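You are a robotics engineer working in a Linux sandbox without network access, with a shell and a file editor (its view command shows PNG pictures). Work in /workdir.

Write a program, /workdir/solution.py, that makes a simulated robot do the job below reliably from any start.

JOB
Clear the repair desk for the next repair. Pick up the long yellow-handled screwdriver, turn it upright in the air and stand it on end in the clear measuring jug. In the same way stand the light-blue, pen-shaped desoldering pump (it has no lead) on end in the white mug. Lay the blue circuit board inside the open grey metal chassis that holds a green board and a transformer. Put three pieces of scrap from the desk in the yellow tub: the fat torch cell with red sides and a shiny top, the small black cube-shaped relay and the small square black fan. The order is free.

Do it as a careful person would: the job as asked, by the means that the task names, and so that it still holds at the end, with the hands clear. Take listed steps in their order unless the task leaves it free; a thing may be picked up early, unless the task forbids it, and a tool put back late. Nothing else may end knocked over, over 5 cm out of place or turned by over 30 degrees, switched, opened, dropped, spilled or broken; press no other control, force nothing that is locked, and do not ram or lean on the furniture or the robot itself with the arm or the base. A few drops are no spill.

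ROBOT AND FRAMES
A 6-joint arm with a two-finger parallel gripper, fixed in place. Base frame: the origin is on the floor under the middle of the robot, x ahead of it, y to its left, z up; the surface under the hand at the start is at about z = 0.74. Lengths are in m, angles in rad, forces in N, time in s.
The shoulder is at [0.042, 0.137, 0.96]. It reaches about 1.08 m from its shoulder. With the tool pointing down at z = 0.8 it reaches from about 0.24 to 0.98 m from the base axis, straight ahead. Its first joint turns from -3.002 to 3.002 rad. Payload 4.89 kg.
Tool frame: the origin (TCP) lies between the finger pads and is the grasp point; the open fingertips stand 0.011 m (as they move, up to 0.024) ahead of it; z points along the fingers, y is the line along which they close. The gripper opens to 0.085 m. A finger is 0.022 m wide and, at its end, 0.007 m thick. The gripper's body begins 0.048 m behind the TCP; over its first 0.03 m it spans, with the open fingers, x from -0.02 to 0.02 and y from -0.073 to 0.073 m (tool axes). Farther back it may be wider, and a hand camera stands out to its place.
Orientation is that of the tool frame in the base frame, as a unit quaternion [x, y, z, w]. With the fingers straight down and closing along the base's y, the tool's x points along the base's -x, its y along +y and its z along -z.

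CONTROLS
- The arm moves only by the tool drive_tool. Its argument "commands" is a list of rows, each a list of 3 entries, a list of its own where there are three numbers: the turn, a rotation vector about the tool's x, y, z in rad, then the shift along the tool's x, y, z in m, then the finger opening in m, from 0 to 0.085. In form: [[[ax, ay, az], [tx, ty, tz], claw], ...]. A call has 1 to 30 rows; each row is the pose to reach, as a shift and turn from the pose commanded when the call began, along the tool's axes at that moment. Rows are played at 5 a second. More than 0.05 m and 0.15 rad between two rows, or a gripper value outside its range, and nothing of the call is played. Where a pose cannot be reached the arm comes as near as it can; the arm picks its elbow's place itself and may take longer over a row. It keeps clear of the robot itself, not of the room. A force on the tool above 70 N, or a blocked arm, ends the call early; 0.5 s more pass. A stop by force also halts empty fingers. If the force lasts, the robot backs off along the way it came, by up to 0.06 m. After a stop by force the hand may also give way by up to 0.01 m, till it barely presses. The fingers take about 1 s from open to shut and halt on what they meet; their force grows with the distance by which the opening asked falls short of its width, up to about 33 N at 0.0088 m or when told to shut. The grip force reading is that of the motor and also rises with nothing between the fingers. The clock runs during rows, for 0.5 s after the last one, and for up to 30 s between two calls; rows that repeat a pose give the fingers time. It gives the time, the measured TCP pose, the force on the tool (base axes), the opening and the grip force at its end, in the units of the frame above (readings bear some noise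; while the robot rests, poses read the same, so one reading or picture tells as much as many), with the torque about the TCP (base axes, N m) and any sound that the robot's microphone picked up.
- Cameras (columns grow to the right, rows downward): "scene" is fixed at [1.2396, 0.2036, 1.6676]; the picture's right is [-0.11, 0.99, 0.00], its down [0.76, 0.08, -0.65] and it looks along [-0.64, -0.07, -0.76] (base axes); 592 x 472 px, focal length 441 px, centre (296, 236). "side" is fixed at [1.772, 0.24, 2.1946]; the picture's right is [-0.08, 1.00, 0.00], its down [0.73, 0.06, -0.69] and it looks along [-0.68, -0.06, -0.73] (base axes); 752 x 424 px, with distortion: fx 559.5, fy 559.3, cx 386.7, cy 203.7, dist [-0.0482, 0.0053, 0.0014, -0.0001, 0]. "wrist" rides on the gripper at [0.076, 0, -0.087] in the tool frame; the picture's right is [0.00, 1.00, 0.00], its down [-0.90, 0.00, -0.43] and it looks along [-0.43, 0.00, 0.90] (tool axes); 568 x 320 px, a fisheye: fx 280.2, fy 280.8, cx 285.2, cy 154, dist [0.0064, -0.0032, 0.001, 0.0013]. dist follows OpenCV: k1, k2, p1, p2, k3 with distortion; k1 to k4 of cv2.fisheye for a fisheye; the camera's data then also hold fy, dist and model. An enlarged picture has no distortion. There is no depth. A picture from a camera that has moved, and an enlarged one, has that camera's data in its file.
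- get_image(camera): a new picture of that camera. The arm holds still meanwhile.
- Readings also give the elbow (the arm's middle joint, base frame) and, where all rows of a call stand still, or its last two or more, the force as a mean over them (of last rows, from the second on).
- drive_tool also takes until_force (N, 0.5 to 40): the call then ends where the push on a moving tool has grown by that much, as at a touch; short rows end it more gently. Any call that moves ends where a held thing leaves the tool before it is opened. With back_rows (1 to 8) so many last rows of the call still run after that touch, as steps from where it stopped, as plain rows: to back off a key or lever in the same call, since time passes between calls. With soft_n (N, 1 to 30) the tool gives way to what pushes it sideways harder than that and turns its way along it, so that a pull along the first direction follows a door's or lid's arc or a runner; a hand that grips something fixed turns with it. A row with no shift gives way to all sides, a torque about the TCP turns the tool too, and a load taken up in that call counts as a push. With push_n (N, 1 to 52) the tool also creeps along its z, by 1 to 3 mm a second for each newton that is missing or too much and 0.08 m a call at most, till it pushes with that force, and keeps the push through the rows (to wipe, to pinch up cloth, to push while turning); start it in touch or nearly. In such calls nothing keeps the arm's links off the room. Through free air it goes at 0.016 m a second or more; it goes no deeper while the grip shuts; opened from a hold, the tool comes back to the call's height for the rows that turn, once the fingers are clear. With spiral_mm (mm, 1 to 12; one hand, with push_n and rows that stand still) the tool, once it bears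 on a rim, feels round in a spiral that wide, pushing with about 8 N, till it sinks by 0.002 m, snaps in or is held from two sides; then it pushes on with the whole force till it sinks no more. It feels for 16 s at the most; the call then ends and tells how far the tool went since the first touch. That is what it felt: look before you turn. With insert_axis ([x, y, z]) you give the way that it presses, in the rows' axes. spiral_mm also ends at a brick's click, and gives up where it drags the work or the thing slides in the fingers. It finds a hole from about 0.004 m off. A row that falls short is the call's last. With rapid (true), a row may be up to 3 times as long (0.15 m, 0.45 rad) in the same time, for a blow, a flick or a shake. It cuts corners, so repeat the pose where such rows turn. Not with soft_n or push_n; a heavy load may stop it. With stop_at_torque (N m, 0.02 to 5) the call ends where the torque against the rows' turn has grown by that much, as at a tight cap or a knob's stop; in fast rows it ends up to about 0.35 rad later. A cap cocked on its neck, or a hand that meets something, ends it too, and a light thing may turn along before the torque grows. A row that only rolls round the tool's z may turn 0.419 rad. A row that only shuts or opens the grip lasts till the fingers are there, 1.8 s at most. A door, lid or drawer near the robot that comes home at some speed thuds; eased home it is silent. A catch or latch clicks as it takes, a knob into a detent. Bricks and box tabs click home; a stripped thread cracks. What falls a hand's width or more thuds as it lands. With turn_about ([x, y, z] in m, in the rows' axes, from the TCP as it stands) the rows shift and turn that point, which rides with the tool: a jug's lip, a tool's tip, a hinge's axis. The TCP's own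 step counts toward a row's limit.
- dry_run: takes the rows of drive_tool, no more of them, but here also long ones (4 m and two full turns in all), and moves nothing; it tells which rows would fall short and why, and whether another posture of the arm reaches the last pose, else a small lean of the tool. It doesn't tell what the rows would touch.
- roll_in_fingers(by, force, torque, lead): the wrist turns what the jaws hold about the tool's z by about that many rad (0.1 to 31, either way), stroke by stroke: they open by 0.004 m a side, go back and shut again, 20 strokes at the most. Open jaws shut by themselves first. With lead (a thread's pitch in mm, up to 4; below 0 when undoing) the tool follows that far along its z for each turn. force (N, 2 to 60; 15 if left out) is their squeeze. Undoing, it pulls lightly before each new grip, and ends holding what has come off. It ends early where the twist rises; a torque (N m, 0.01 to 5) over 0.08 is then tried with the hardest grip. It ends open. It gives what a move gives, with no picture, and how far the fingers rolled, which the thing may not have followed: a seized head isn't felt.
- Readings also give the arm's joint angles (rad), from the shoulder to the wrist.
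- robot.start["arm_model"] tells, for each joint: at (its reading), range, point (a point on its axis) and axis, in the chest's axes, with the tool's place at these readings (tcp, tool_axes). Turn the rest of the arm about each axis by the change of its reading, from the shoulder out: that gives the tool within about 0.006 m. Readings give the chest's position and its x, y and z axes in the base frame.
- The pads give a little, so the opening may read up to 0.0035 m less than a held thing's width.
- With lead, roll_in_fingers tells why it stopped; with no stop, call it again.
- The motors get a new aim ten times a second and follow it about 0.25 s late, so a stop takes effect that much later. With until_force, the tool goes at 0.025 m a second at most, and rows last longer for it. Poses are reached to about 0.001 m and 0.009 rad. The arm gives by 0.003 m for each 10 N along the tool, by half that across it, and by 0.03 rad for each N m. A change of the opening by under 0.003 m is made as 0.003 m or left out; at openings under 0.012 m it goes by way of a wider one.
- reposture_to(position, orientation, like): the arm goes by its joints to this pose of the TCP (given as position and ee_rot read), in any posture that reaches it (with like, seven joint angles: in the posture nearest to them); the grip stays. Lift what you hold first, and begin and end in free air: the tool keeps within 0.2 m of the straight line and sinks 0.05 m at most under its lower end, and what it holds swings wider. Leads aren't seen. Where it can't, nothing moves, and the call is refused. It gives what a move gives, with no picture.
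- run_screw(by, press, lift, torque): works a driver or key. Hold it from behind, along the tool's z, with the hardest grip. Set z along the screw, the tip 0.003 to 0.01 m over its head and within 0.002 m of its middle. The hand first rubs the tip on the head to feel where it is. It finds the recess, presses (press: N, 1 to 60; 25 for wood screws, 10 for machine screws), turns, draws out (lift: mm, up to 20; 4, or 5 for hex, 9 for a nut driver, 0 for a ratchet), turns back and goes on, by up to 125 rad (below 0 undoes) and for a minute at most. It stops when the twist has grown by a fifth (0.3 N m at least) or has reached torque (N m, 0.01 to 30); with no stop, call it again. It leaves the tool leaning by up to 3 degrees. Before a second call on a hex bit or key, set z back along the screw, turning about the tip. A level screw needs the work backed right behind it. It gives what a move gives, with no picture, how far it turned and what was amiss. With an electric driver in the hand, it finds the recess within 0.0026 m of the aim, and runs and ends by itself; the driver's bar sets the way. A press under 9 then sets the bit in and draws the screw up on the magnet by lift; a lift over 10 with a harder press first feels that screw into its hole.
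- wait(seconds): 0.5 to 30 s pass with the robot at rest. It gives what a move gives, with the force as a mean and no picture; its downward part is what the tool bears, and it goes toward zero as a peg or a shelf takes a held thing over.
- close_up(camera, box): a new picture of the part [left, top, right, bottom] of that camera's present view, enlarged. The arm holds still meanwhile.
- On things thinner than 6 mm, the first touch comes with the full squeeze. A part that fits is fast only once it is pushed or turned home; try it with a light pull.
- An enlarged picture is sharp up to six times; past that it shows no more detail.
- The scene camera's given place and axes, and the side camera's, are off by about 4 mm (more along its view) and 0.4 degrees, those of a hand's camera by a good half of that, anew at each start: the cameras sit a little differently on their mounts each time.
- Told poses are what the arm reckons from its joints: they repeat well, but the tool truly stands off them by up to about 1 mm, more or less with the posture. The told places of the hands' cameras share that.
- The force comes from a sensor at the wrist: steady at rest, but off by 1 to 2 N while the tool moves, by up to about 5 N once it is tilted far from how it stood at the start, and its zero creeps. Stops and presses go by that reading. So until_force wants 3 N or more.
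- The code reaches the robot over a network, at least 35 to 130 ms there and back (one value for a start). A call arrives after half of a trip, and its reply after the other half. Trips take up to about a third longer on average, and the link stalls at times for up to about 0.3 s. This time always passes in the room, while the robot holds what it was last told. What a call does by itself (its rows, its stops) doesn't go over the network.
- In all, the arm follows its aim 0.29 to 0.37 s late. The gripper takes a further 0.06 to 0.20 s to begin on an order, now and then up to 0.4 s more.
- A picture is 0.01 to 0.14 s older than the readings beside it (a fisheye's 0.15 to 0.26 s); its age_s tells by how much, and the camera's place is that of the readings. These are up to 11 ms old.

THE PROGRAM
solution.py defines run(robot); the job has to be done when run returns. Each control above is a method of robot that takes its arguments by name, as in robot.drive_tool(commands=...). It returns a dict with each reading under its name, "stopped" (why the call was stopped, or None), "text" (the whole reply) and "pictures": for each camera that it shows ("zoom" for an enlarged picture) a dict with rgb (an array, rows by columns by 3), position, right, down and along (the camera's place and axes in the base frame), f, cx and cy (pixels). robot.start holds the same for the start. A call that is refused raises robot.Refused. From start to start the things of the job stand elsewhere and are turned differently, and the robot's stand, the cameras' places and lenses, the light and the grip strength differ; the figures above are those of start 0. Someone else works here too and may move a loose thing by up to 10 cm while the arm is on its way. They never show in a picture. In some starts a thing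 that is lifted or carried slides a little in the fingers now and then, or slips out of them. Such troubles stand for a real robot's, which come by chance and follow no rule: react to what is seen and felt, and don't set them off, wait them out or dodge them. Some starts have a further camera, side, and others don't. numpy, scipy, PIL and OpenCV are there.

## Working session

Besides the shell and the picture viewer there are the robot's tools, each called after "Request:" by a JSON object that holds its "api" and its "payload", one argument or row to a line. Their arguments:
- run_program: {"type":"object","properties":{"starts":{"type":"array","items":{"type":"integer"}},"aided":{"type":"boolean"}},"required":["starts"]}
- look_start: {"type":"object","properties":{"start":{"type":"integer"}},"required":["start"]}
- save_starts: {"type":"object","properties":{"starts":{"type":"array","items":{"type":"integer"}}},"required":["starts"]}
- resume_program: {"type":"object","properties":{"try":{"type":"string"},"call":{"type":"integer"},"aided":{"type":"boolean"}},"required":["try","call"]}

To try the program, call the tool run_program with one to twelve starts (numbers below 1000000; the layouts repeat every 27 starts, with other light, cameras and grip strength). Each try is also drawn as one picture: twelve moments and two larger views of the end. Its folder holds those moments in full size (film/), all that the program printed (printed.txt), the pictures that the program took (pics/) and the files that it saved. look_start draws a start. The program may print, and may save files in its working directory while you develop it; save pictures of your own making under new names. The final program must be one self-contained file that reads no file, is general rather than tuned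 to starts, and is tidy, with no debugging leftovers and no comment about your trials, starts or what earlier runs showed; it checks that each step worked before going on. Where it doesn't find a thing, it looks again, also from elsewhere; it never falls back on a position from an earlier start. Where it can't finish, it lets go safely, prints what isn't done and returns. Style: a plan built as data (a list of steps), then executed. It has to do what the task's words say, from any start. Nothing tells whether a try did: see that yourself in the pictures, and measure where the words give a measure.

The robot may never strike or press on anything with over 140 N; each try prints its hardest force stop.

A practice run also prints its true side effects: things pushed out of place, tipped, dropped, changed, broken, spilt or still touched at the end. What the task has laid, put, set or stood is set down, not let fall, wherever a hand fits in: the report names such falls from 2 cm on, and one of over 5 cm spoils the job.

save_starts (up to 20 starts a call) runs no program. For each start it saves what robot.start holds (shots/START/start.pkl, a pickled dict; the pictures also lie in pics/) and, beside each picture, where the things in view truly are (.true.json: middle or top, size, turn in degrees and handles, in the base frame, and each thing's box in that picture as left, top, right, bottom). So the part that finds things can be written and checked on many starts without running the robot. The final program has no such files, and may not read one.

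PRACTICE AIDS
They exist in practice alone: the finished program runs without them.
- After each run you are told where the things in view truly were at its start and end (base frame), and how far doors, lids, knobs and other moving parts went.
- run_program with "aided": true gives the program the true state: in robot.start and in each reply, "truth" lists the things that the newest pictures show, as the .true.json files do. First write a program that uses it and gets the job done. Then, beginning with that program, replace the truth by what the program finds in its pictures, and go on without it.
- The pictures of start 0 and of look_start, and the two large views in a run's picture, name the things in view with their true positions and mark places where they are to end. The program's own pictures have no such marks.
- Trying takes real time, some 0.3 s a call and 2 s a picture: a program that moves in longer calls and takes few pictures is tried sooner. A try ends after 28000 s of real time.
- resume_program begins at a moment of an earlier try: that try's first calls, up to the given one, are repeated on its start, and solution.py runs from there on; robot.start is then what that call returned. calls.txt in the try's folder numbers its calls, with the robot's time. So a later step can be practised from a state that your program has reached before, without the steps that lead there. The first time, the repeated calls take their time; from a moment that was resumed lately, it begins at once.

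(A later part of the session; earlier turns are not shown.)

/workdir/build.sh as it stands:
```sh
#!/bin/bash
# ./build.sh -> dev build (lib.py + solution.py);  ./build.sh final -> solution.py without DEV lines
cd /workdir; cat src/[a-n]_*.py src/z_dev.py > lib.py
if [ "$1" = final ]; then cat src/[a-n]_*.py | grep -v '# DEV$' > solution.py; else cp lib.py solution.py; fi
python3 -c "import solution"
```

```bash
cd /workdir && cat src/i_poses.py src/i_zhand.py
```

```text
# ---------------------------------------------------------------- choosing poses

BACK_OFF = 0.07


def with_load(width, name, held):
    """The spheres of the hand and of the thing that it holds."""
    points = placed(held, SHAPES[name].skin)
    return np.concatenate([hand_spheres(width), np.c_[points, np.full(len(points), 0.001)]])


def awkwardness(joints):
    """A cost for postures close to a joint's end or to a stretched arm; infinite for those out of reach."""
    spare = np.minimum(joints - JOINT_LOW, JOINT_HIGH - joints)
    cost = ramp(spare, 0.3, 0).max(-1) ** 2 + ramp(np.abs(np.sin(joints[..., 4])), 0.55, 0.3) ** 2
    return np.nan_to_num(cost, nan=np.inf)


def tightness(gaps, wanted):
    return np.maximum(1 - gaps / wanted, 0) ** 2


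def survey_postures(desk, count=12):
    """Postures high over the desk from which the hand's camera sees all of it several times."""
    points = desk.points[::4, ::4][desk.beyond[::4, ::4] < 0]
    outward = unit((points - SHOULDER) * (1, 1, 0))
    points = np.concatenate([points, (points + 0.15 * outward + 0.12 * UP)[length(points - SHOULDER) > 0.75]])
    ring, heading = combinations(np.arange(4), np.radians(np.arange(-130, 131, 10) + RANDOM.uniform(-5, 5)))
    reach, tilt = np.array([0.43, 0.56, 0.66, 0.64])[ring], np.array([-0.42, -0.2, 0.0, 0.3])[ring]
    tools = pose(SHOULDER) @ turn('z', heading) @ at(reach, 0, HIGH - SHOULDER[2]) @ turn('y', np.pi - tilt)
    joints = joints_for(tools)
    free = Room().clearance(joints, hand_spheres(OPEN)) > 0.02
    local = placed(inverse(tools @ CAMERA), points)
    across, down = local[..., 0] / local[..., 2], local[..., 1] / local[..., 2]
    seen = (local[..., 2] > 0) & (np.abs(across) < 0.55) & (down > -0.55) & (down < 0.15)
    wanted, chosen = 1 / (1 + (length(points - points.mean(0)) / 0.5) ** 4), []
    while len(chosen) < count and free.any():
        chosen.append(np.argmax((seen @ wanted + 1) * free))
        wanted[seen[chosen[-1]]] *= 0.45
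        free &= length(tools[:, :3, 3] - tools[chosen[-1], :3, 3]) > 0.11
    return joints[sorted(chosen, key=lambda k: heading[k])]


def look_postures(room, name, joints, hand, earlier):
    """Postures, the best first, that give the hand's camera a clear view of a thing, unlike the earlier views."""
    shape, count = SHAPES[name], 2500
    middle, distance = placed(room.where[name], shape.middle), RANDOM.uniform(0.22, 0.42, count) + shape.radius
    slant, (heading, roll) = RANDOM.uniform(0.1, 0.9, count), RANDOM.uniform(-np.pi, np.pi, (2, count))
    cameras = (pose(middle) @ turn('z', heading) @ turn('y', np.pi - slant) @ at(0, 0, -distance) @ turn('z', roll)
               @ turn('x', RANDOM.uniform(-0.25, -0.12, count)) @ turn('y', RANDOM.normal(0, 0.12, count)))
    postures = joints_for(cameras @ inverse(CAMERA))
    own, aim = placed(inverse(CAMERA), hand[:, :3]), unit(placed(inverse(cameras), middle))
    beside = np.arccos(np.clip(aim @ unit(own).T, -1, 1)) - hand[:, 3] / length(own)
    cost = (0.7 * joint_span(postures, joints) + awkwardness(postures) + np.abs(slant - 0.35) + distance
            + 2 * tightness(beside[:, own[:, 2] > 0.05].min(1), 0.8 * shape.radius / distance) + np.abs(aim[:, 0]))
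    for view in earlier:
        cost += 2 * ramp(length(unit(view.eye - middle) - unit(cameras[:, :3, 3] - middle)), 0.6, 0.1)
    best = np.argsort(cost)[:400]
    rays = middle + (cameras[best, None, :3, 3] - middle) * np.linspace(0.15, 1, 25)[:, None]
    hidden = tightness(room.distance(rays, without=(name, 'clutter', *room.contents(name))).min(1), 0.05)
    gaps = room.clearance(postures[best], hand)
    order = np.argsort(cost[best] + 3 * hidden + 3 * tightness(gaps, 0.045))
    return postures[best[order[gaps[order] > 0.02]]]


@dataclass
class Grasp:
    """The tool's pose in the frame of the thing, and the opening with which it comes."""
    tool: np.ndarray
    width: float
    opening: float
    cost: float


def grasps(room, name):
    """The ways in which the hand can take a thing where it now is, the best first."""
    found = []
    for grip in SHAPES[name].grips:
        pitches = np.arange(-0.2, 1.11, 0.1) if grip.pitch else np.arange(-1, 1.01, 0.125)
        yaw, pitch, roll, flip = combinations(grip.yaws, pitches, (-0.3, -0.15, 0, 0.15, 0.3), (0, np.pi))
        tools = pose(grip.spot) @ turn('z', yaw) @ turn('x', roll) @ turn('y', np.pi - pitch) @ turn('z', flip)
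        for play in (0.012, 0.006):
            opening = min(OPEN, grip.width + 2 * play)
            _, _, (x, y, z, height), _ = np.moveaxis(room.where[name] @ tools, 0, -1)
            over = min(grip.spot[2], height[0] - DESK) - grip.lowest
            bite = (over - 0.011 * np.abs(x) - (opening / 2 + 0.005) * np.abs(y)) / np.maximum(-z, 0.1)
            cost = grip.cost + 0.8 * (pitch - grip.pitch) ** 2 + 2 * np.abs(roll) + 40 * (0.012 - play)
            poses = tools @ at(0, 0, bite - fingertip(grip.width))
            usable = (z < -0.35) & (np.abs(y) * opening < 0.0145 + np.abs(y[roll == 0]).min() * opening)
            for back, hand in ((0, hand_spheres(opening)), (0.03, hand_spheres(opening)), (BACK_OFF, hand_spheres(opening))):
                joints = joints_for(room.where[name] @ poses[usable] @ at(0, 0, -back))
                gaps = room.clearance(joints, hand, (name, 'clutter'), True)
                loose = room.clearance(joints, hand, room.where, True)
                cost[usable] += awkwardness(joints) / 2 + tightness(gaps, 0.022) + 0.6 * tightness(loose, 0.014)
                usable[usable] = gaps > 0.003
            found += [Grasp(poses[k], grip.width, opening, cost[k]) for k in np.flatnonzero(usable)]
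    return sorted(found, key=lambda grasp: grasp.cost)


@dataclass
class Placing:
    """The thing's poses in the frame of its container: over it, down in it, and where it is let go."""
    over: np.ndarray
    down: np.ndarray
    release: np.ndarray
    play: float
    cost: float


def lay(room, step, held, width, thorough=True):
    """The lowest place in the container to which the hand can lower the thing and where it can open."""
    shape, box, frame, play = SHAPES[step.thing], SHAPES[step.into], room.where[step.into], 0.004
    hand = with_load(min(OPEN, width + 2 * play), step.thing, held)

    def judge(spots, _=None, raised=(0, 0.025, 0.055, 0.1)):
        corners = placed(spots, shape.corners)
        low, middle = corners[..., 2].min(1) - box.floor, placed(spots, shape.middle)[:, 2] - box.floor
        fall, tilt = middle - shape.middle[2], np.arccos(np.clip(spots[:, 2, 2], -1, 1))
        cost = (30 * fall + 60 * np.maximum(fall - 0.016, 0) + 300 * np.maximum(-low, 0) + step.level * tilt ** 2
                + 500 * np.maximum((np.abs(corners[..., :2]) - box.half[:2]).max((1, 2)), 0))
        gaps = np.full(len(spots), FAR)
        for height in raised:
            some = gaps > -0.006
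            joints = joints_for(frame @ at(0, 0, height) @ spots[some] @ inverse(held))
            gaps[some] = np.minimum(gaps[some], room.clearance(joints, hand, (step.thing,), True) - 0.03 * height)
            cost[some] += np.minimum(awkwardness(joints), 9) / len(raised)
        return -cost - 2.5 * tightness(gaps, 0.009) - 0.3 * tightness(gaps, 0.02)

    count = 6000 if thorough else 2500
    level = turn('z', RANDOM.uniform(-np.pi, np.pi, count))
    lean = np.cross((level @ inverse(held))[:, :3, 2], -UP) * RANDOM.uniform(0, 1, (count, 1))
    turned = twisted(lean + RANDOM.normal(0, 0.08, (count, 3))) @ level
    corners = placed(turned, shape.corners)
    x, y = (RANDOM.uniform(0, 1, (count, 2)) * (2 * box.half[:2] - 0.012 - np.ptp(corners[..., :2], axis=1))
            - box.half[:2] + 0.006 - corners[..., :2].min(1)).T
    spots = at(x, y, box.floor - corners[..., 2].min(1) + RANDOM.uniform(0, 0.2, count) ** 2) @ turned
    spots = spots[~np.isnan(joints_for(frame @ spots @ inverse(held))[:, 0])]
    spots = spots[room.distance(placed(frame @ spots, shape.skin), without=(step.thing,)).min(1) > 0.002][:count // 7]
    if not len(spots):
        return None
    marks = judge(spots, raised=(0, 0.055))
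    best = [(spots[k], marks[k]) for k in np.argsort(-marks)[:4]]
    if thorough:
        best = [climb(judge, spot, [0.005] * 3 + [0.12] * 3, 0.08, 0.002, 24) for spot, _ in best]
    spot, mark = max(best, key=itemgetter(1))
    return Placing(at(0, 0, 0.1) @ spot, spot, spot, play, -mark)


def stand(room, step, held, width, thorough=True):
    """The best turn of the hand for standing a rod, tip down, in the middle of a vessel and leaning it on the rim."""
    rod, vessel, play = SHAPES[step.thing], SHAPES[step.into], 0.009
    wall, depth = vessel.parts[0], vessel.parts[0].span[1] - vessel.floor
    slope = np.arctan((wall.top[0] - wall.wall - 1.04 * rod.parts[0].foot[0]) / depth)
    spin, lean = combinations(round_angles(48 if thorough else 24), (-slope, slope))
    closing = inverse(held)[:3, 1]
    tip_down = turn('y', np.pi / 2) @ turn('x', -np.arctan2(closing[2], closing[1])) @ at(-rod.half[0], 0, -rod.middle[2])
    foot = at(0, 0, vessel.floor) @ turn('z', spin)
    down, release = foot @ tip_down, foot @ turn('y', lean) @ tip_down
    over, cost, gaps = at(0, 0, depth + 0.035) @ down, 0.0, FAR
    for spots, back in ((over, 0), (at(0, 0, depth / 2) @ down, 0), (down, 0), (release, 0), (release, BACK_OFF)):
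        joints = joints_for(room.where[step.into] @ spots @ inverse(held) @ at(0, 0, -back))
        gaps = np.minimum(gaps, room.clearance(joints, hand_spheres(width + 2 * play), (step.thing,)))
        far = room.clearance(joints, hand_spheres(width + 2 * play), (step.thing, step.into))
        cost = cost + awkwardness(joints) / 3 + 0.3 * tightness(far, 0.045) + 0.01 * np.abs(np.nan_to_num(joints[:, 5]))
    cost += 2 * tightness(gaps, 0.008)
    k = np.argmin(cost)
    return Placing(over[k], down[k], release[k], play, cost[k]) if gaps[k] > -0.002 else None


# ---------------------------------------------------------------- driving the robot

class Hand:
    """The robot's controls, in terms of poses in the base frame; load names what it holds, and held tells how."""

    def __init__(self, robot, room):
        self.robot, self.room, self.reading = robot, room, robot.start
        self.aim, self.order, self.load, self.held = self.measured, OPEN, None, None

    @property
    def measured(self):
        return pose(self.reading['position'], Rotation.from_quat(self.reading['ee_rot']).as_matrix())

    @property
    def joints(self):
        return np.delete(self.reading['joint angles'], 2)

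    @property
    def width(self):
        return float(np.clip(self.reading['grip_width'], 0, OPEN))

    def spheres(self):
        return with_load(self.width, self.load, self.held) if self.load else hand_spheres(self.width)

    def carried(self):
        return {self.load: self.measured @ self.held} if self.load else {}

    def view(self, camera, box):
        reply = self.robot.close_up(camera=camera, box=[int(value) for value in box])
        shot_taken(camera, self, reply)  # DEV
        return View(reply['pictures']['zoom'], body_spheres(self.joints, hand_spheres(self.width)))

    def drive(self, poses, **options):
        """Play the poses as rows; returns why the robot stopped early, or None."""
        for batch in np.array_split(np.asarray(poses), -(-len(poses) // 30)):
            change = inverse(self.aim) @ batch
            rows = [[vector.tolist(), shift.tolist(), self.order]
                    for vector, shift in zip(turn_vector(change), change[:, :3, 3])]
            self.reading = self.robot.drive_tool(commands=rows, **options)
            self.aim, why = batch[-1], self.reading['stopped']
            if why or length(self.aim[:3, 3] - self.measured[:3, 3]) > 0.012:
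                self.aim, why = self.measured, why or 'the arm fell short'
                note('stop', self.reading['t'], why[:70], self.reading['contact_force'])  # DEV
            if self.load and (self.width < 0.003 or 'left the tool' in (why or '')):
                name, frame = self.carried().popitem()
                self.room.where[name], self.load = on_desk(*frame[:2, 3], np.arctan2(frame[1, 0], frame[0, 0])), None
                raise Setback(f'the {name} slipped out of the fingers')
            if why:
                return why
        return None

    def go(self, joints):
        """Go to a posture by a way that keeps clear of the room, slowing down at each bend."""
        route = None if np.isnan(joints[0]) else find_route(self.room, self.joints, joints, self.spheres())
        if route is None:
            raise Blocked('the arm has no clear way')
        poses = []
        for start, end in zip(route, route[1:]):
            line = tool_pose(np.linspace(start, end, 200))
            change = inverse(line[:-1]) @ line[1:]
            rows = np.cumsum(np.maximum(length(change[:, :3, 3]) / 0.04, length(turn_vector(change)) / 0.12) + 1e-6)
            pace = np.clip(np.sqrt(0.5 * np.minimum(rows, rows[-1] - rows)), 0.2, 1)
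            clock = np.cumsum(np.diff(rows, prepend=0) / pace)
            shares = np.interp(np.linspace(0, clock[-1], int(clock[-1]) + 2)[1:], clock, np.linspace(0, 1, 200)[1:])
            poses += list(tool_pose(start + shares[:, None] * (end - start)))
        why = self.drive(poses + poses[-1:])
        if why:
            raise Setback(why)

    def glide(self, target, step=0.015, about=np.eye(4), **options):
        """Go to the target so that the frame about, which rides with the tool, moves in a straight line."""
        change = inverse(self.aim) @ target
        steps = 1 + int(max(length(change[:3, 3]) / step, length(turn_vector(change)) / 0.06))
        return self.drive(list(between(self.aim @ about, target @ about, steps) @ inverse(about)) + [target], **options)

    def feel_towards(self, target):
        """Go slowly to the target, or till something is touched; returns how far short of it the hand ended."""
        self.aim = self.measured
        return length(target[:3, 3] - self.aim[:3, 3]) if self.glide(target, 0.005, until_force=4.0) else 0.0

    def rise(self):
        if not self.room.where:
            self.glide(at(0, 0, HIGH - self.aim[2, 3]) @ self.aim, 0.03)

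    def grip(self, width):
        self.order = float(np.clip(width, 0, OPEN))
        self.drive([self.aim] * 2)

    def take(self, name):
        self.load, self.held = name, inverse(self.measured) @ self.room.where.pop(name)
        self.room.inside.pop(name, None)

    def let_go(self, play):
        self.room.where.update(self.carried())
        self.load = None
        self.grip(self.width + 2 * play)
```

```bash
cd /workdir && cat src/j_work.py src/z_dev.py; cat tp.py; cat tvlib.py
```

```text
# ---------------------------------------------------------------- looking

SEEN, SURE = 0.33, 0.55


class Scout:
    """Keeps the picture of the room up to date, moving the hand's camera to where it sees best."""

    def __init__(self, hand, room):
        self.hand, self.room, self.desk, self.scene_shift = hand, room, None, np.eye(4)
        self.overview = View(hand.robot.start['pictures']['scene'], np.zeros((0, 4)))

    def wrist_view(self):
        rows, columns = self.hand.robot.start['pictures']['wrist']['rgb'].shape[:2]
        return self.hand.view('wrist', ((columns - rows) / 2, 0, (columns + rows) / 2, rows))

    def scene_views(self, points):
        """The fixed camera's view round these points, if it has one."""
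        spots, size = self.overview.pixels(points), np.array(self.overview.free.shape[::-1])
        low, high = np.maximum(spots.min(0) - 25, 0), np.minimum(spots.max(0) + 25, size)
        if (high - low).min() < 40:
            return []
        view = self.hand.view('scene', (*low, *high))
        view.frame = self.scene_shift @ view.frame
        return [view]

    def sweep(self):
        """Views of the whole desk by the hand's camera and by the fixed one."""
        desk = self.desk or Desk([self.overview])
        postures, wrist = survey_postures(desk), []
        self.hand.rise()
        for joints in postures[::1 if self.hand.joints[0] < postures[:, 0].mean() else -1]:
            with suppress(Blocked):
                self.hand.go(joints)
                wrist.append(self.wrist_view())
        points = desk.points[desk.beyond < 0.1]
        spots = self.overview.pixels(points)
        quarter = (spots > np.median(spots, 0)) @ (1, 2)
        return wrist, [view for k in np.unique(quarter) for view in self.scene_views(points[quarter == k])]

    def survey(self):
        """Find everything: the things of the job, the tall fixtures and the clutter between them."""
        wrist, scene = self.sweep()
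        self.desk, where = Desk(wrist + scene), self.room.where
        self.locate(('tub', 'chassis', 'mug', 'screwdriver', 'pump'), wrist)
        self.align(scene)
        self.locate((*FIXTURES, 'jug', 'board', 'cell', 'fan', 'relay'), wrist + scene)
        if 'lamp' in where:
            x, y, _ = where['lamp'][:3, 3] - self.desk.points[self.desk.beyond < 0].mean(0)
            where['lamp'] = where['lamp'] @ turn('z', np.arctan2(y, x))
        self.room.clutter = Clutter(wrist + scene, self.desk, where)
        dump('survey', self)  # DEV

    def locate(self, names, views):
        for name in names:
            for frame in self.candidates(name, views)[:1]:
                self.room.where[name] = frame

    def candidates(self, name, views):
        """Where on the whole desk the thing may be, the likeliest place first."""
        others = {other: frame for other, frame in self.room.where.items() if other != name}
        found = search(SHAPES[name], [view.without(others) for view in views],
                       self.desk.ground(0.25 if name in FIXTURES else 0.04), 0.002)
        note('cand', name, [(f[:2, 3], m) for f, m in found[:3]])  # DEV
        return [frame for frame, mark in found if mark > 0.2]

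    def align(self, scene):
        """Shift the fixed camera so that it sees the things where the hand's camera found them."""
        where = self.room.where
        middle = pose(self.desk.points[self.desk.beyond < 0].mean(0))

        def judge(frames, blur):
            return sum(score(SHAPES[name], scene, frames @ inverse(middle) @ where[name], blur) for name in where)

        if where and scene:
            self.scene_shift = middle @ inverse(climb(judge, middle, (0.008, 0.008, 0.002, 0, 0, 0.004), 0.6, 0.002)[0])
            for view in scene:
                view.frame = self.scene_shift @ view.frame

    def look_at(self, name, earlier):
        for joints in look_postures(self.room, name, self.hand.joints, self.hand.spheres(), earlier)[:3]:
            with suppress(Blocked):
                self.hand.go(joints)
                return [self.wrist_view().without(self.hand.carried())]
        return []

    def look_near(self, name, radius):
        """Look for a thing round its last known place, from up to three sides; returns the views that show it."""
        views = []
        for needed in (SURE + 0.05, SURE - 0.08, SURE - 0.13):
            views += self.look_at(name, views)
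            found = search(SHAPES[name], views, self.desk.ground(2.0, self.room.where[name][:3, 3], radius), 0.0012)
            note('near', name, len(views), [(f[:2, 3], m) for f, m in found[:2]])  # DEV
            if found and found[0][1] > needed:
                far = length(found[0][0][:3, 3] - self.room.where[name][:3, 3]) > 0.04
                self.room.move(name, found[0][0])
                return self.look_near(name, 0.035) if far else views
        return []

    def inspect(self, name, radius=0.13):
        """Find out exactly where a thing is, over the whole desk if need be; returns the views that show it."""
        views = self.look_near(name, radius) if name in self.room.where else []
        if views:
            return views
        for frame in self.candidates(name, sum(self.sweep(), []))[:3]:
            self.room.move(name, frame)
            views = self.look_near(name, 0.04)
            if views:
                return views
        raise Setback(f'the {name} is not to be found')

    def track(self, name, views):
        """Correct a thing's place a little from these views; False if they show that it is no longer there."""
        shape, frame = SHAPES[name], self.room.where[name]
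        sights = [view.agreement(shape, frame[None], 0.002)[2][0] for view in views]
        views = [view for view, sight in zip(views, sights) if sight > 0.3][:1]
        if not views:
            note('track', name, 'unseen', sights)  # DEV
            return True
        found, mark = climb(partial(score, shape, views), frame, (0.002, 0.002, 0, 0, 0, 0.02 * bool(shape.symmetry)),
                            shape.radius, 0.001)
        note('track', name, sights, (found - frame)[:2, 3] * 1000, mark)  # DEV
        if mark > SEEN and length(views[0].eye - frame[:3, 3]) < 0.6:
            self.room.move(name, found)
        return mark > SEEN

    def fit_load(self, views):
        """Correct how the held thing sits in the fingers; returns how far that moved any point of it."""
        hand = self.hand
        shape, tool = SHAPES[hand.load], hand.measured

        def judge(tools, blur):
            return score(shape, views, tools @ hand.held, blur) - 2 * length(tools[:, :3, 3] - tool[:3, 3])

        found, mark = max((climb(judge, tool, doubt * np.array([0.003, 0.0003, 0.003, 0.02, 0.06, 0.02]),
                                 2 * shape.radius, 0.001, 60) for doubt in (1, 4)), key=itemgetter(1))
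        change = length(placed(found @ hand.held, shape.corners) - placed(tool @ hand.held, shape.corners)).max()
        note('load', hand.load, (inverse(tool) @ found)[:3, 3] * 1000, turn_vector(inverse(tool) @ found), mark, hand.width)  # DEV
        if mark < SEEN:
            return 0.0
        hand.held = inverse(tool) @ found @ hand.held
        return change


# ---------------------------------------------------------------- the steps

class Worker:
    """Carries out the steps of the plan, checking each move by sight and touch."""

    def __init__(self, robot):
        self.room = Room()
        self.hand = Hand(robot, self.room)
        self.scout = Scout(self.hand, self.room)
        self.failed, self.taken_at = [], None

    def choose_grasp(self, step):
        """The best grasp with which the thing can also be set down in its place."""
        frame, tried, best = self.room.where[step.thing], [], (None, np.inf)
        for grasp in grasps(self.room, step.thing):
            if len(tried) >= (4 if best[1] < 4 else 14) or grasp.cost > best[1]:
                break
            if any(length(turn_vector(inverse(other) @ grasp.tool)) < 0.28 for other in tried):
                continue
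            tried.append(grasp.tool)
            placing = step.manner(self.room, step, inverse(grasp.tool), grasp.width, thorough=False)
            again = sum(np.abs(frame @ grasp.tool - tool).max() < 0.15 for tool in self.failed)
            way = 0.15 * joint_span(self.hand.joints, joints_for(frame @ grasp.tool))
            note('  grasp', (frame @ grasp.tool)[2, :3], grasp.opening, grasp.cost, placing and placing.cost)  # DEV
            if placing:
                best = min(best, (grasp, grasp.cost + 0.6 * placing.cost + again + way), key=itemgetter(1))
        if best[0] is None:
            raise Setback(f'the hand has no room to take the {step.thing}')
        return best[0]

    def pick_up(self, step):
        hand, room, name = self.hand, self.room, step.thing
        self.scout.inspect(name)
        grasp = self.choose_grasp(step)
        hand.grip(grasp.opening)
        hand.go(joints_for(room.where[name] @ grasp.tool @ at(0, 0, -BACK_OFF)))
        start = hand.aim
        try:
            for back in (0.03, 0.0, None):
                if not self.scout.track(name, [self.scout.wrist_view()]):
                    raise Setback(f'the {name} has been moved')
                target = room.where[name] @ grasp.tool
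                if back is not None and hand.feel_towards(target @ at(0, 0, -back)) > 0.004:
                    self.failed.append(target)
                    raise Setback(f'the fingers met something on the way to the {name}')
            hand.grip(0)
            note('shut', name, hand.width, hand.reading['contact_force'])  # DEV
            if abs(hand.width - grasp.width) > 0.009:
                self.failed.append(target)
                raise Setback(f'the fingers did not close on the {name}')
        except Setback:
            hand.grip(grasp.opening)
            hand.glide(start)
            raise
        self.taken_at = hand.aim
        hand.take(name)
        hand.glide(hand.aim @ at(0, 0, -BACK_OFF), 0.008)

    def check_load(self, step, spot=None):
        """See how the thing sits in the hand and whether its container is still there; True if nothing changed much."""
        hand, room, scout = self.hand, self.room, self.scout
        before, views = room.where[step.into], [scout.wrist_view()]
        if step.manner is stand:
            points = placed(hand.carried()[step.thing], SHAPES[step.thing].corners)
            if spot is not None:
                points = np.concatenate([points, placed(before, SHAPES[step.into].corners)])
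            views += scout.scene_views(points)
        change = scout.fit_load(views)
        if spot is not None and not scout.track(step.into, [view.without(hand.carried()) for view in views]):
            return None
        return change + length(room.where[step.into][:3, 3] - before[:3, 3])

    def set_down(self, step):
        hand, room = self.hand, self.room

        def tool(spot):
            return room.where[step.into] @ spot @ inverse(hand.held)

        self.check_load(step)
        for _ in range(5):
            placing = step.manner(room, step, hand.held, hand.width)
            if placing is None or placing.cost > 8:
                raise Setback(f'the hand has no room to set the {step.thing} down in the {step.into}')
            note('placing', placing.cost, placing.release[:3, 3], placing.release[2, :3], tool(placing.release)[2, :3])  # DEV
            hand.go(joints_for(tool(placing.over)))
            change = self.check_load(step, placing.over)
            if change is None:
                self.scout.inspect(step.into)
            if change is None or change > (0.02 if step.manner is stand else 0.007):
                continue
            hand.glide(tool(placing.over))
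            short = hand.feel_towards(at(0, 0, -0.012) @ tool(placing.down)) - 0.012
            note('down', short, hand.reading['contact_force'])  # DEV
            if short < 0.012 and self.scout.track(step.into, [self.scout.wrist_view().without(hand.carried())]):
                break
            hand.glide(tool(placing.over))
            self.scout.inspect(step.into)
        else:
            raise Setback(f'the {step.thing} does not go into the {step.into}')
        if step.manner is stand:
            hand.glide(at(0, 0, short + 0.001) @ tool(placing.release), 0.005, about=hand.held @ at(SHAPES[step.thing].half[0], 0))
        hand.let_go(placing.play)
        room.inside[step.thing] = step.into
        hand.glide(hand.aim @ at(0, 0, -BACK_OFF) if step.manner is stand else at(0, 0, 0.1) @ hand.aim, 0.008)

    def is_done(self, step):
        """Look into the container: is the thing in it, and upright if it was stood there?"""
        room, shape = self.room, SHAPES[step.thing]
        self.hand.grip(OPEN)
        views = self.scout.inspect(step.into)
        found, mark = max((climb(partial(score, shape, views), room.where[step.thing], [doubt] * 3 + [15 * doubt] * 3,
                                 shape.radius, 0.0015, 80) for doubt in (0.003, 0.012)), key=itemgetter(1))
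        local = inverse(room.where[step.into]) @ found
        note('done?', step.thing, mark, local[:3, 3], local[2, :3])  # DEV
        room.where[step.thing] = found
        return mark > 0.25

    def carry_out(self, step):
        self.scout.inspect(step.into)
        self.pick_up(step)
        self.set_down(step)
        if not self.is_done(step):
            raise Setback(f'the {step.thing} is not seen in the {step.into}')


@dataclass(frozen=True)
class Step:
    thing: str
    into: str
    manner: object
    level: float = 1.0


PLAN = [
    Step('board', 'chassis', lay, level=3.0),
    Step('fan', 'tub', lay),
    Step('relay', 'tub', lay),
    Step('cell', 'tub', lay, level=10.0),
    Step('screwdriver', 'jug', stand),
    Step('pump', 'mug', stand),
]


def run(robot):
    worker = Worker(robot)
    worker.scout.survey()
    for step in PLAN:
        for _ in range(3):
            try:
                worker.carry_out(step)
                break
            except Setback as setback:
                print(step.thing, setback)
                note('SETBACK', setback)  # DEV
                if worker.hand.load:
                    return


import json, pickle, time
META, T0 = [], time.process_time()
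def fmt(x):
    if isinstance(x, (list, tuple, np.ndarray)): return '[' + ' '.join(fmt(y) for y in x) + ']'
    return ('%.3f' % x if abs(x) < 3 else '%.1f' % x) if isinstance(x, (float, np.floating)) else str(x)
def note(*a):
    with open('log.txt', 'a') as f: f.write('%d #%d ' % (time.process_time() - T0, len(META) - 1) + ' '.join(fmt(x) for x in a) + '\n')
def shot_taken(cam, hand, reply):
    META.append(dict(tag='', cam=cam, t=hand.reading['t'], joints=hand.joints.tolist(), width=hand.width, truth=reply.get('truth', []), load=hand.load,
                     where={k: v.tolist() for k, v in {**hand.room.where, **hand.carried()}.items()}))
    json.dump(META, open('meta.json', 'w'))
def dump(tag, scout):
    np.savez_compressed('clutter.npz', h=(scout.room.clutter.gaps == 0).sum(-1).astype(np.uint8), origin=scout.room.clutter.origin, shift=scout.scene_shift)
from tvlib import *
for s in map(int,sys.argv[1].split(',')):
    room=Room(); room.where=tframes([list(common.truth(k).values()) for k in range(s%27,40,27)],s)
    out=[]
    for step in PLAN:
        if step.thing not in room.where or step.into not in room.where: continue
        t=time.time(); G=grasps(room,step.thing); t1=time.time()
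        if not G: out.append('**'+step.thing+' no grasp'); continue
        g=G[0]; T=room.where[step.thing]@g.tool
        p0=step.manner(room,step,inverse(g.tool),g.width,False); t2=time.time(); p=step.manner(room,step,inverse(g.tool),g.width); t3=time.time()
        if p is None: out.append('**'+step.thing+' no place'); continue
        sh=SHAPES[step.thing]
        out.append('%s g%.1f tilt%.0f p%.1f/%.1f fall%.0f (%.0f %.0f %.0fs)'%(step.thing[:4],g.cost,np.degrees(np.arccos(-T[2,2])),p0.cost if p0 else -1,p.cost,1e3*(placed(p.release,sh.middle)[2]-.003-sh.middle[2]),t1-t,t2-t1,t3-t2))
        room.where[step.thing]=room.where[step.into]@(p.release if step.manner is stand else at(*p.release[:2,3],.003)@turn('z',np.arctan2(p.release[1,0],p.release[0,0])))
    print(s,'; '.join(out))
import json,glob,time,sys,re
import numpy as np,cv2
from lib import *
import common
from mont import mont
TN={'cell':'red torch cell','tub':'flat cell tub','screwdriver':'blunt flat screwdriver','jug':'jug','pump':'desoldering pump','mug':'test mug','board':'circuit board','chassis':'open receiver chassis','relay':'relay','fan':'salvaged fan'}
def deskpose(s):
    f=common.frame(s)
    R,t=f if f else (np.eye(3),np.array([0,.1,0]))
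    return pose(t,R)
def tframes(lists,s):
    T={};Y={}
    for L in lists:
        for t in L:
            if t['name']=='relay' and t['size'][2]<0.02: continue
            if 'centre' in t: Y.setdefault(t['name'],t.get('yaw',0))
            if t['name'] not in T or ('top' in t and 'top' not in T[t['name']]): T[t['name']]=t
    F={}
    for n,tn in TN.items():
        if tn in T:
            t=T[tn]; c=t.get('top',t.get('centre')); F[n]=on_desk(c[0],c[1],np.radians(Y.get(tn,t['yaw'])))
            if 'top' not in t and n=='mug': F[n]=F[n]@at(-.017,0)
    D=deskpose(s)
    F['lamp']=D@on_desk(.648,-.283,-1.23);F['steam cleaner']=D@on_desk(.858,-.305,np.pi/2);F['cabinet']=D@on_desk(.929,.383,np.pi/2)
    return F
def load(run):
    meta=json.load(open(run+'/meta.json')); s=int(re.search(r'start(\d+)',run).group(1))
    V=[]
    for m,f in zip(meta,sorted(glob.glob(run+'/pics/*zoom.png'))):
        v=View(common.loadpic(f),body_spheres(np.array(m['joints']),hand_spheres(min(m['width'],.085)))); v.tag=m['tag']; v.file=f; v.cam=m['cam']; v.joints=np.array(m['joints']); V.append(v)
    return V,tframes([list(common.truth(s%27).values())]+[m['truth'] for m in meta],s),s
def overlay(v,shape,frames,pad=1.5,size=300,cols=[(0,0,255),(0,255,0),(255,0,255)]):
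    c=v.pixels(shape.corners,frames[0]); m=(c.min(0)+c.max(0))/2; h=min(400,np.ptp(c,axis=0).max()/2*pad)
    if h==400: m=np.array(v.rgb.shape[1::-1])/2; h=300
    k=size/2/h; M=np.array([[k,0,size/2-k*m[0]],[0,k,size/2-k*m[1]]])
    im=v.rgb[...,::-1].copy(); im[v.free==0,1]//=2
    im=cv2.warpAffine(im,M,(size,size),flags=cv2.INTER_CUBIC)
    p,r,a,b,cr,_=shape.edges
    for F,col in zip(frames,cols):
        e=placed(inverse(F),v.eye); fa,fb=((e-p)*a).sum(1)>0,((e-p)*b).sum(1)>0
        ok=(fa!=fb)|((cr>0)&(fa|shape.clear))
        for q in v.pixels(p[ok],F):
            q=M@np.r_[q,1]
            if np.abs(q).max()<5000: cv2.circle(im,(int(q[0]*8),int(q[1]*8)),8,col,-1,cv2.LINE_AA,3)
    return im
RUNS=sorted(glob.glob('runs/006*'))+['runs/005_start25']
def views_of(shape, views, frame):
    return [view for view in views if view.free[view.cells(view.pixels(shape.edges[0], frame))].mean() > 0.12]
```

View /workdir/start0/pics/000_scene.png

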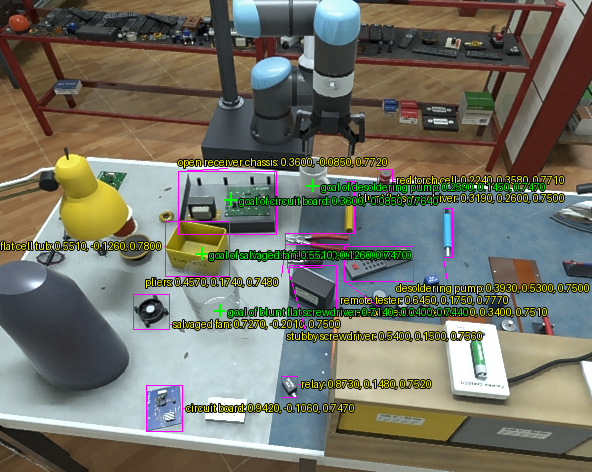

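```bash
cd /workdir && ./build.sh && ls runs && git add -A src build.sh tvlib.py tp.py >/dev/null 2>&1; git commit -qm draft; cat common.py mont.py
```

```text
003_start0
004_start3
005_start25
006_start1
006_start10
006_start18
006_start20
006_start21
006_start23
006_start4
006_start6
007_start25
008_start25
009_start25
import json,glob,pickle,cv2
import numpy as np
from summ import truth
REF={'pliers':([0.457,0.174],-90),'remote tester':([0.645,0.175],-115),'stubby screwdriver':([0.54,0.15],-80),'open-backed remote':([0.52,0.34],-152),'ring choke':([0.4215,-0.2585],94),'speaker driver':([0.555,-0.297],-129),'thick copper wire spool':([0.473,-0.367],-41)}
def frame(s):
    T={}
    for k in range(s%27,200,27):
        try: T.update(truth(k))
        except: pass
    for n,(p,y) in REF.items():
        if n in T:
            a=np.radians(round((T[n]['yaw']-y)/45)*45); R=np.array([[np.cos(a),-np.sin(a),0],[np.sin(a),np.cos(a),0],[0,0,1]])
            t=np.array(T[n]['centre'][:2]+[0])-R@np.array(p+[0])
            o=np.round(R.T@t/0.05)*0.05
            return R,R@o
def start(s): return pickle.load(open(f'shots/{s}/start.pkl','rb'))
def proj(p,X):
    d=np.asarray(X,float)-p['position']; x,y,z=d@p['right'],d@p['down'],d@p['along']
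    z=np.maximum(z,1e-3); x=x/z;y=y/z
    m=p.get('model')
    if m=='fisheye':
        r=np.hypot(x,y)+1e-9; t=np.arctan(r); k=p['dist']; s=t*(1+k[0]*t**2+k[1]*t**4+k[2]*t**6+k[3]*t**8)/r; x=x*s;y=y*s
    elif m=='radial':
        k=p['dist']; r2=np.minimum(x*x+y*y,2); s=1+k[0]*r2+k[1]*r2**2
        x,y=x*s+2*k[2]*x*y+k[3]*(r2+2*x*x),y*s+k[2]*(r2+2*y*y)+2*k[3]*x*y
    return np.stack([p['f']*x+p['cx'],p.get('fy',p['f'])*y+p['cy']],-1)
def loadpic(f):
    p=json.load(open(f[:-4]+'.json')); p={k:(np.array(v) if isinstance(v,list) else v) for k,v in p.items()}; p['rgb']=cv2.imread(f)[...,::-1].copy(); return p
def plane(p,O,U,V,ur,vr,res,grid=0.01):
    u=np.arange(*ur,res); v=np.arange(*vr,res)
    X=np.array(O)+u[None,:,None]*np.array(U)+v[:,None,None]*np.array(V); uv=proj(p,X).astype(np.float32)
    im=cv2.remap(p['rgb'][...,::-1].copy(),uv[...,0],uv[...,1],cv2.INTER_CUBIC)
    if grid:
        o=im.copy()
        for k in range(int(np.ceil(ur[0]/grid)),int(ur[1]/grid)+1):
            x=int(round((k*grid-ur[0])/res)); cv2.line(o,(x,0),(x,len(v)),(0,0,255) if k%5==0 else (255,255,0),1)
        for k in range(int(np.ceil(vr[0]/grid)),int(vr[1]/grid)+1):
            y=int(round((k*grid-vr[0])/res)); cv2.line(o,(0,y),(len(u),y),(0,0,255) if k%5==0 else (255,255,0),1)
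        im=cv2.addWeighted(im,0.65,o,0.35,0); cv2.circle(im,(int(-ur[0]/res),int(-vr[0]/res)),4,(0,255,0),1)
    return im
import cv2,numpy as np,sys,os
def mont(ims,out,cols=3,w=500,labels=None):
    L=[]
    for k,i in enumerate(ims):
        lab=labels[k] if labels else (os.path.basename(i)[:8] if isinstance(i,str) else '')
        if isinstance(i,str): i=cv2.imread(i)
        i=cv2.resize(i,(w,int(round(w*i.shape[0]/i.shape[1]))),interpolation=cv2.INTER_AREA if i.shape[1]>w else cv2.INTER_CUBIC)
        cv2.putText(i,lab,(3,14),0,0.45,(0,0,0),3); cv2.putText(i,lab,(3,14),0,0.45,(0,255,255),1); L.append(i)
    rows=[]
    for k in range(0,len(L),cols):
        r=L[k:k+cols]; h=max(i.shape[0] for i in r)
        r=[np.pad(i,((0,h-i.shape[0]),(0,0),(0,0))) for i in r]+[np.zeros((h,w,3),np.uint8)]*(cols-len(r))
        rows.append(np.hstack(r))
    cv2.imwrite(out,np.vstack(rows))
if __name__=='__main__': mont(sys.argv[3:],'/workdir/v/a.png',int(sys.argv[1]),int(sys.argv[2]))bash: git: command not found
```

Request:
{"api": "run_program", "payload": {
  "starts": [0],
  "aided": true
}}

```text
start 0: the program ran to its end; ended at 1184 s after 603 calls; force stops 0; side effects: none; picture: runs/010_start0/film.png
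truly, at the start (base frame, m): red torch cell middle [0.224, 0.358, 0.771], turned 78.0 degrees; flat cell tub middle [0.551, -0.126, 0.78], turned 83.0 degrees; blunt flat screwdriver middle [0.319, 0.26, 0.75], turned 180.0 degrees; jug top [0.714, -0.04, 0.744], turned 59.0 degrees; desoldering pump middle [0.393, 0.53, 0.75], turned -5.0 degrees; test mug top [0.259, 0.145, 0.747], turned 44.0 degrees; circuit board middle [0.942, -0.106, 0.747], turned 19.0 degrees; open receiver chassis middle [0.36, -0.085, 0.772], turned -82.0 degrees; relay middle [0.873, 0.148, 0.752], turned 39.0 degrees; salvaged fan middle [0.727, -0.201, 0.75], turned 137.0 degrees; pliers middle [0.457, 0.174, 0.748], turned -90.0 degrees; stubby screwdriver middle [0.54, 0.15, 0.756], turned -80.0 degrees; remote tester power switch middle [0.596, 0.16, 0.771], turned to -0.0 degrees (shut 0.0, open 44.0); open-backed remote power button middle [0.553, 0.278, 0.764], slid to -0.0 (shut 0.0, open 0.003); remote tester middle [0.645, 0.175, 0.777], turned -115.0 degrees; open-backed remote middle [0.52, 0.34, 0.751], turned -152.0 degrees
truly, at the end (base frame, m): red torch cell middle [0.537, -0.14, 0.795], turned 61.0 degrees; flat cell tub middle [0.551, -0.126, 0.78], turned 83.0 degrees; blunt flat screwdriver middle [0.723, -0.039, 0.83], turned 161.0 degrees; jug top [0.714, -0.04, 0.744], turned 59.0 degrees; desoldering pump middle [0.276, 0.142, 0.825], turned -174.0 degrees; circuit board middle [0.951, -0.128, 0.747], turned 19.0 degrees; open receiver chassis middle [0.36, -0.085, 0.772], turned -82.0 degrees; relay middle [0.567, -0.159, 0.756], turned 35.0 degrees; salvaged fan middle [0.552, -0.114, 0.754], turned -166.0 degrees; thick copper wire spool middle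 [0.473, -0.367, 0.77], turned -41.0 degrees; medium capacitor middle [0.561, -0.391, 0.76], turned 46.0 degrees; ring choke middle [0.422, -0.259, 0.747], turned 94.0 degrees; speaker driver middle [0.555, -0.297, 0.757], turned -129.0 degrees; tied wire bundle middle [0.517, -0.495, 0.747], turned 41.0 degrees; tied wire bundle middle [0.44, -0.529, 0.747], turned -51.0 degrees; circuit board middle [0.307, -0.482, 0.747], turned 0.0 degrees
truly, parts that move: remote tester power switch turns from 0 (shut) to 44 (open) degrees: -0 at the start, -0 to -0 on the way, -0 at the end; open-backed remote power button slides from 0 (shut) to 3 (open) mm: -0 at the start, -0 to -0 on the way, -0 at the end; bench power supply power switch turns from 0 (shut) to 44 (open) degrees: -0 at the start, -0 to -0 on the way, -0 at the end; capacitor tester test button slides from 0 (shut) to 3 (open) mm: -0 at the start, -0 to -0 on the way, -0 at the end; yellow clamp lamp top switch turns from 0 (shut) to 44 (open) degrees: -0 at the start, -0 to -0 on the way, -0 at the end; second salvaged fan rotor turns from 0 (shut) to 360 (open) degrees: 0 at the start, 0 to 0 on the way, -0 at the end; capacitor discharger discharge button slides from 0 (shut) to 3 (open) mm: -0 at the start, -0 to -0 on the way, -0 at the end; repair desk right drawer slides from 0 (shut) to 390 (open) mm: 0 at the start, 0 to 0 on the way, 0 at the end
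board the fingers did not close on the board
board the fingers met something on the way to the board
board the fingers did not close on the board
fan the fan slipped out of the fingers
screwdriver the jug is not to be found
screwdriver the jug is not to be found
screwdriver the jug is not to be found
pump the mug is not to be found
pump the mug is not to be found
pump the mug is not to be found
```

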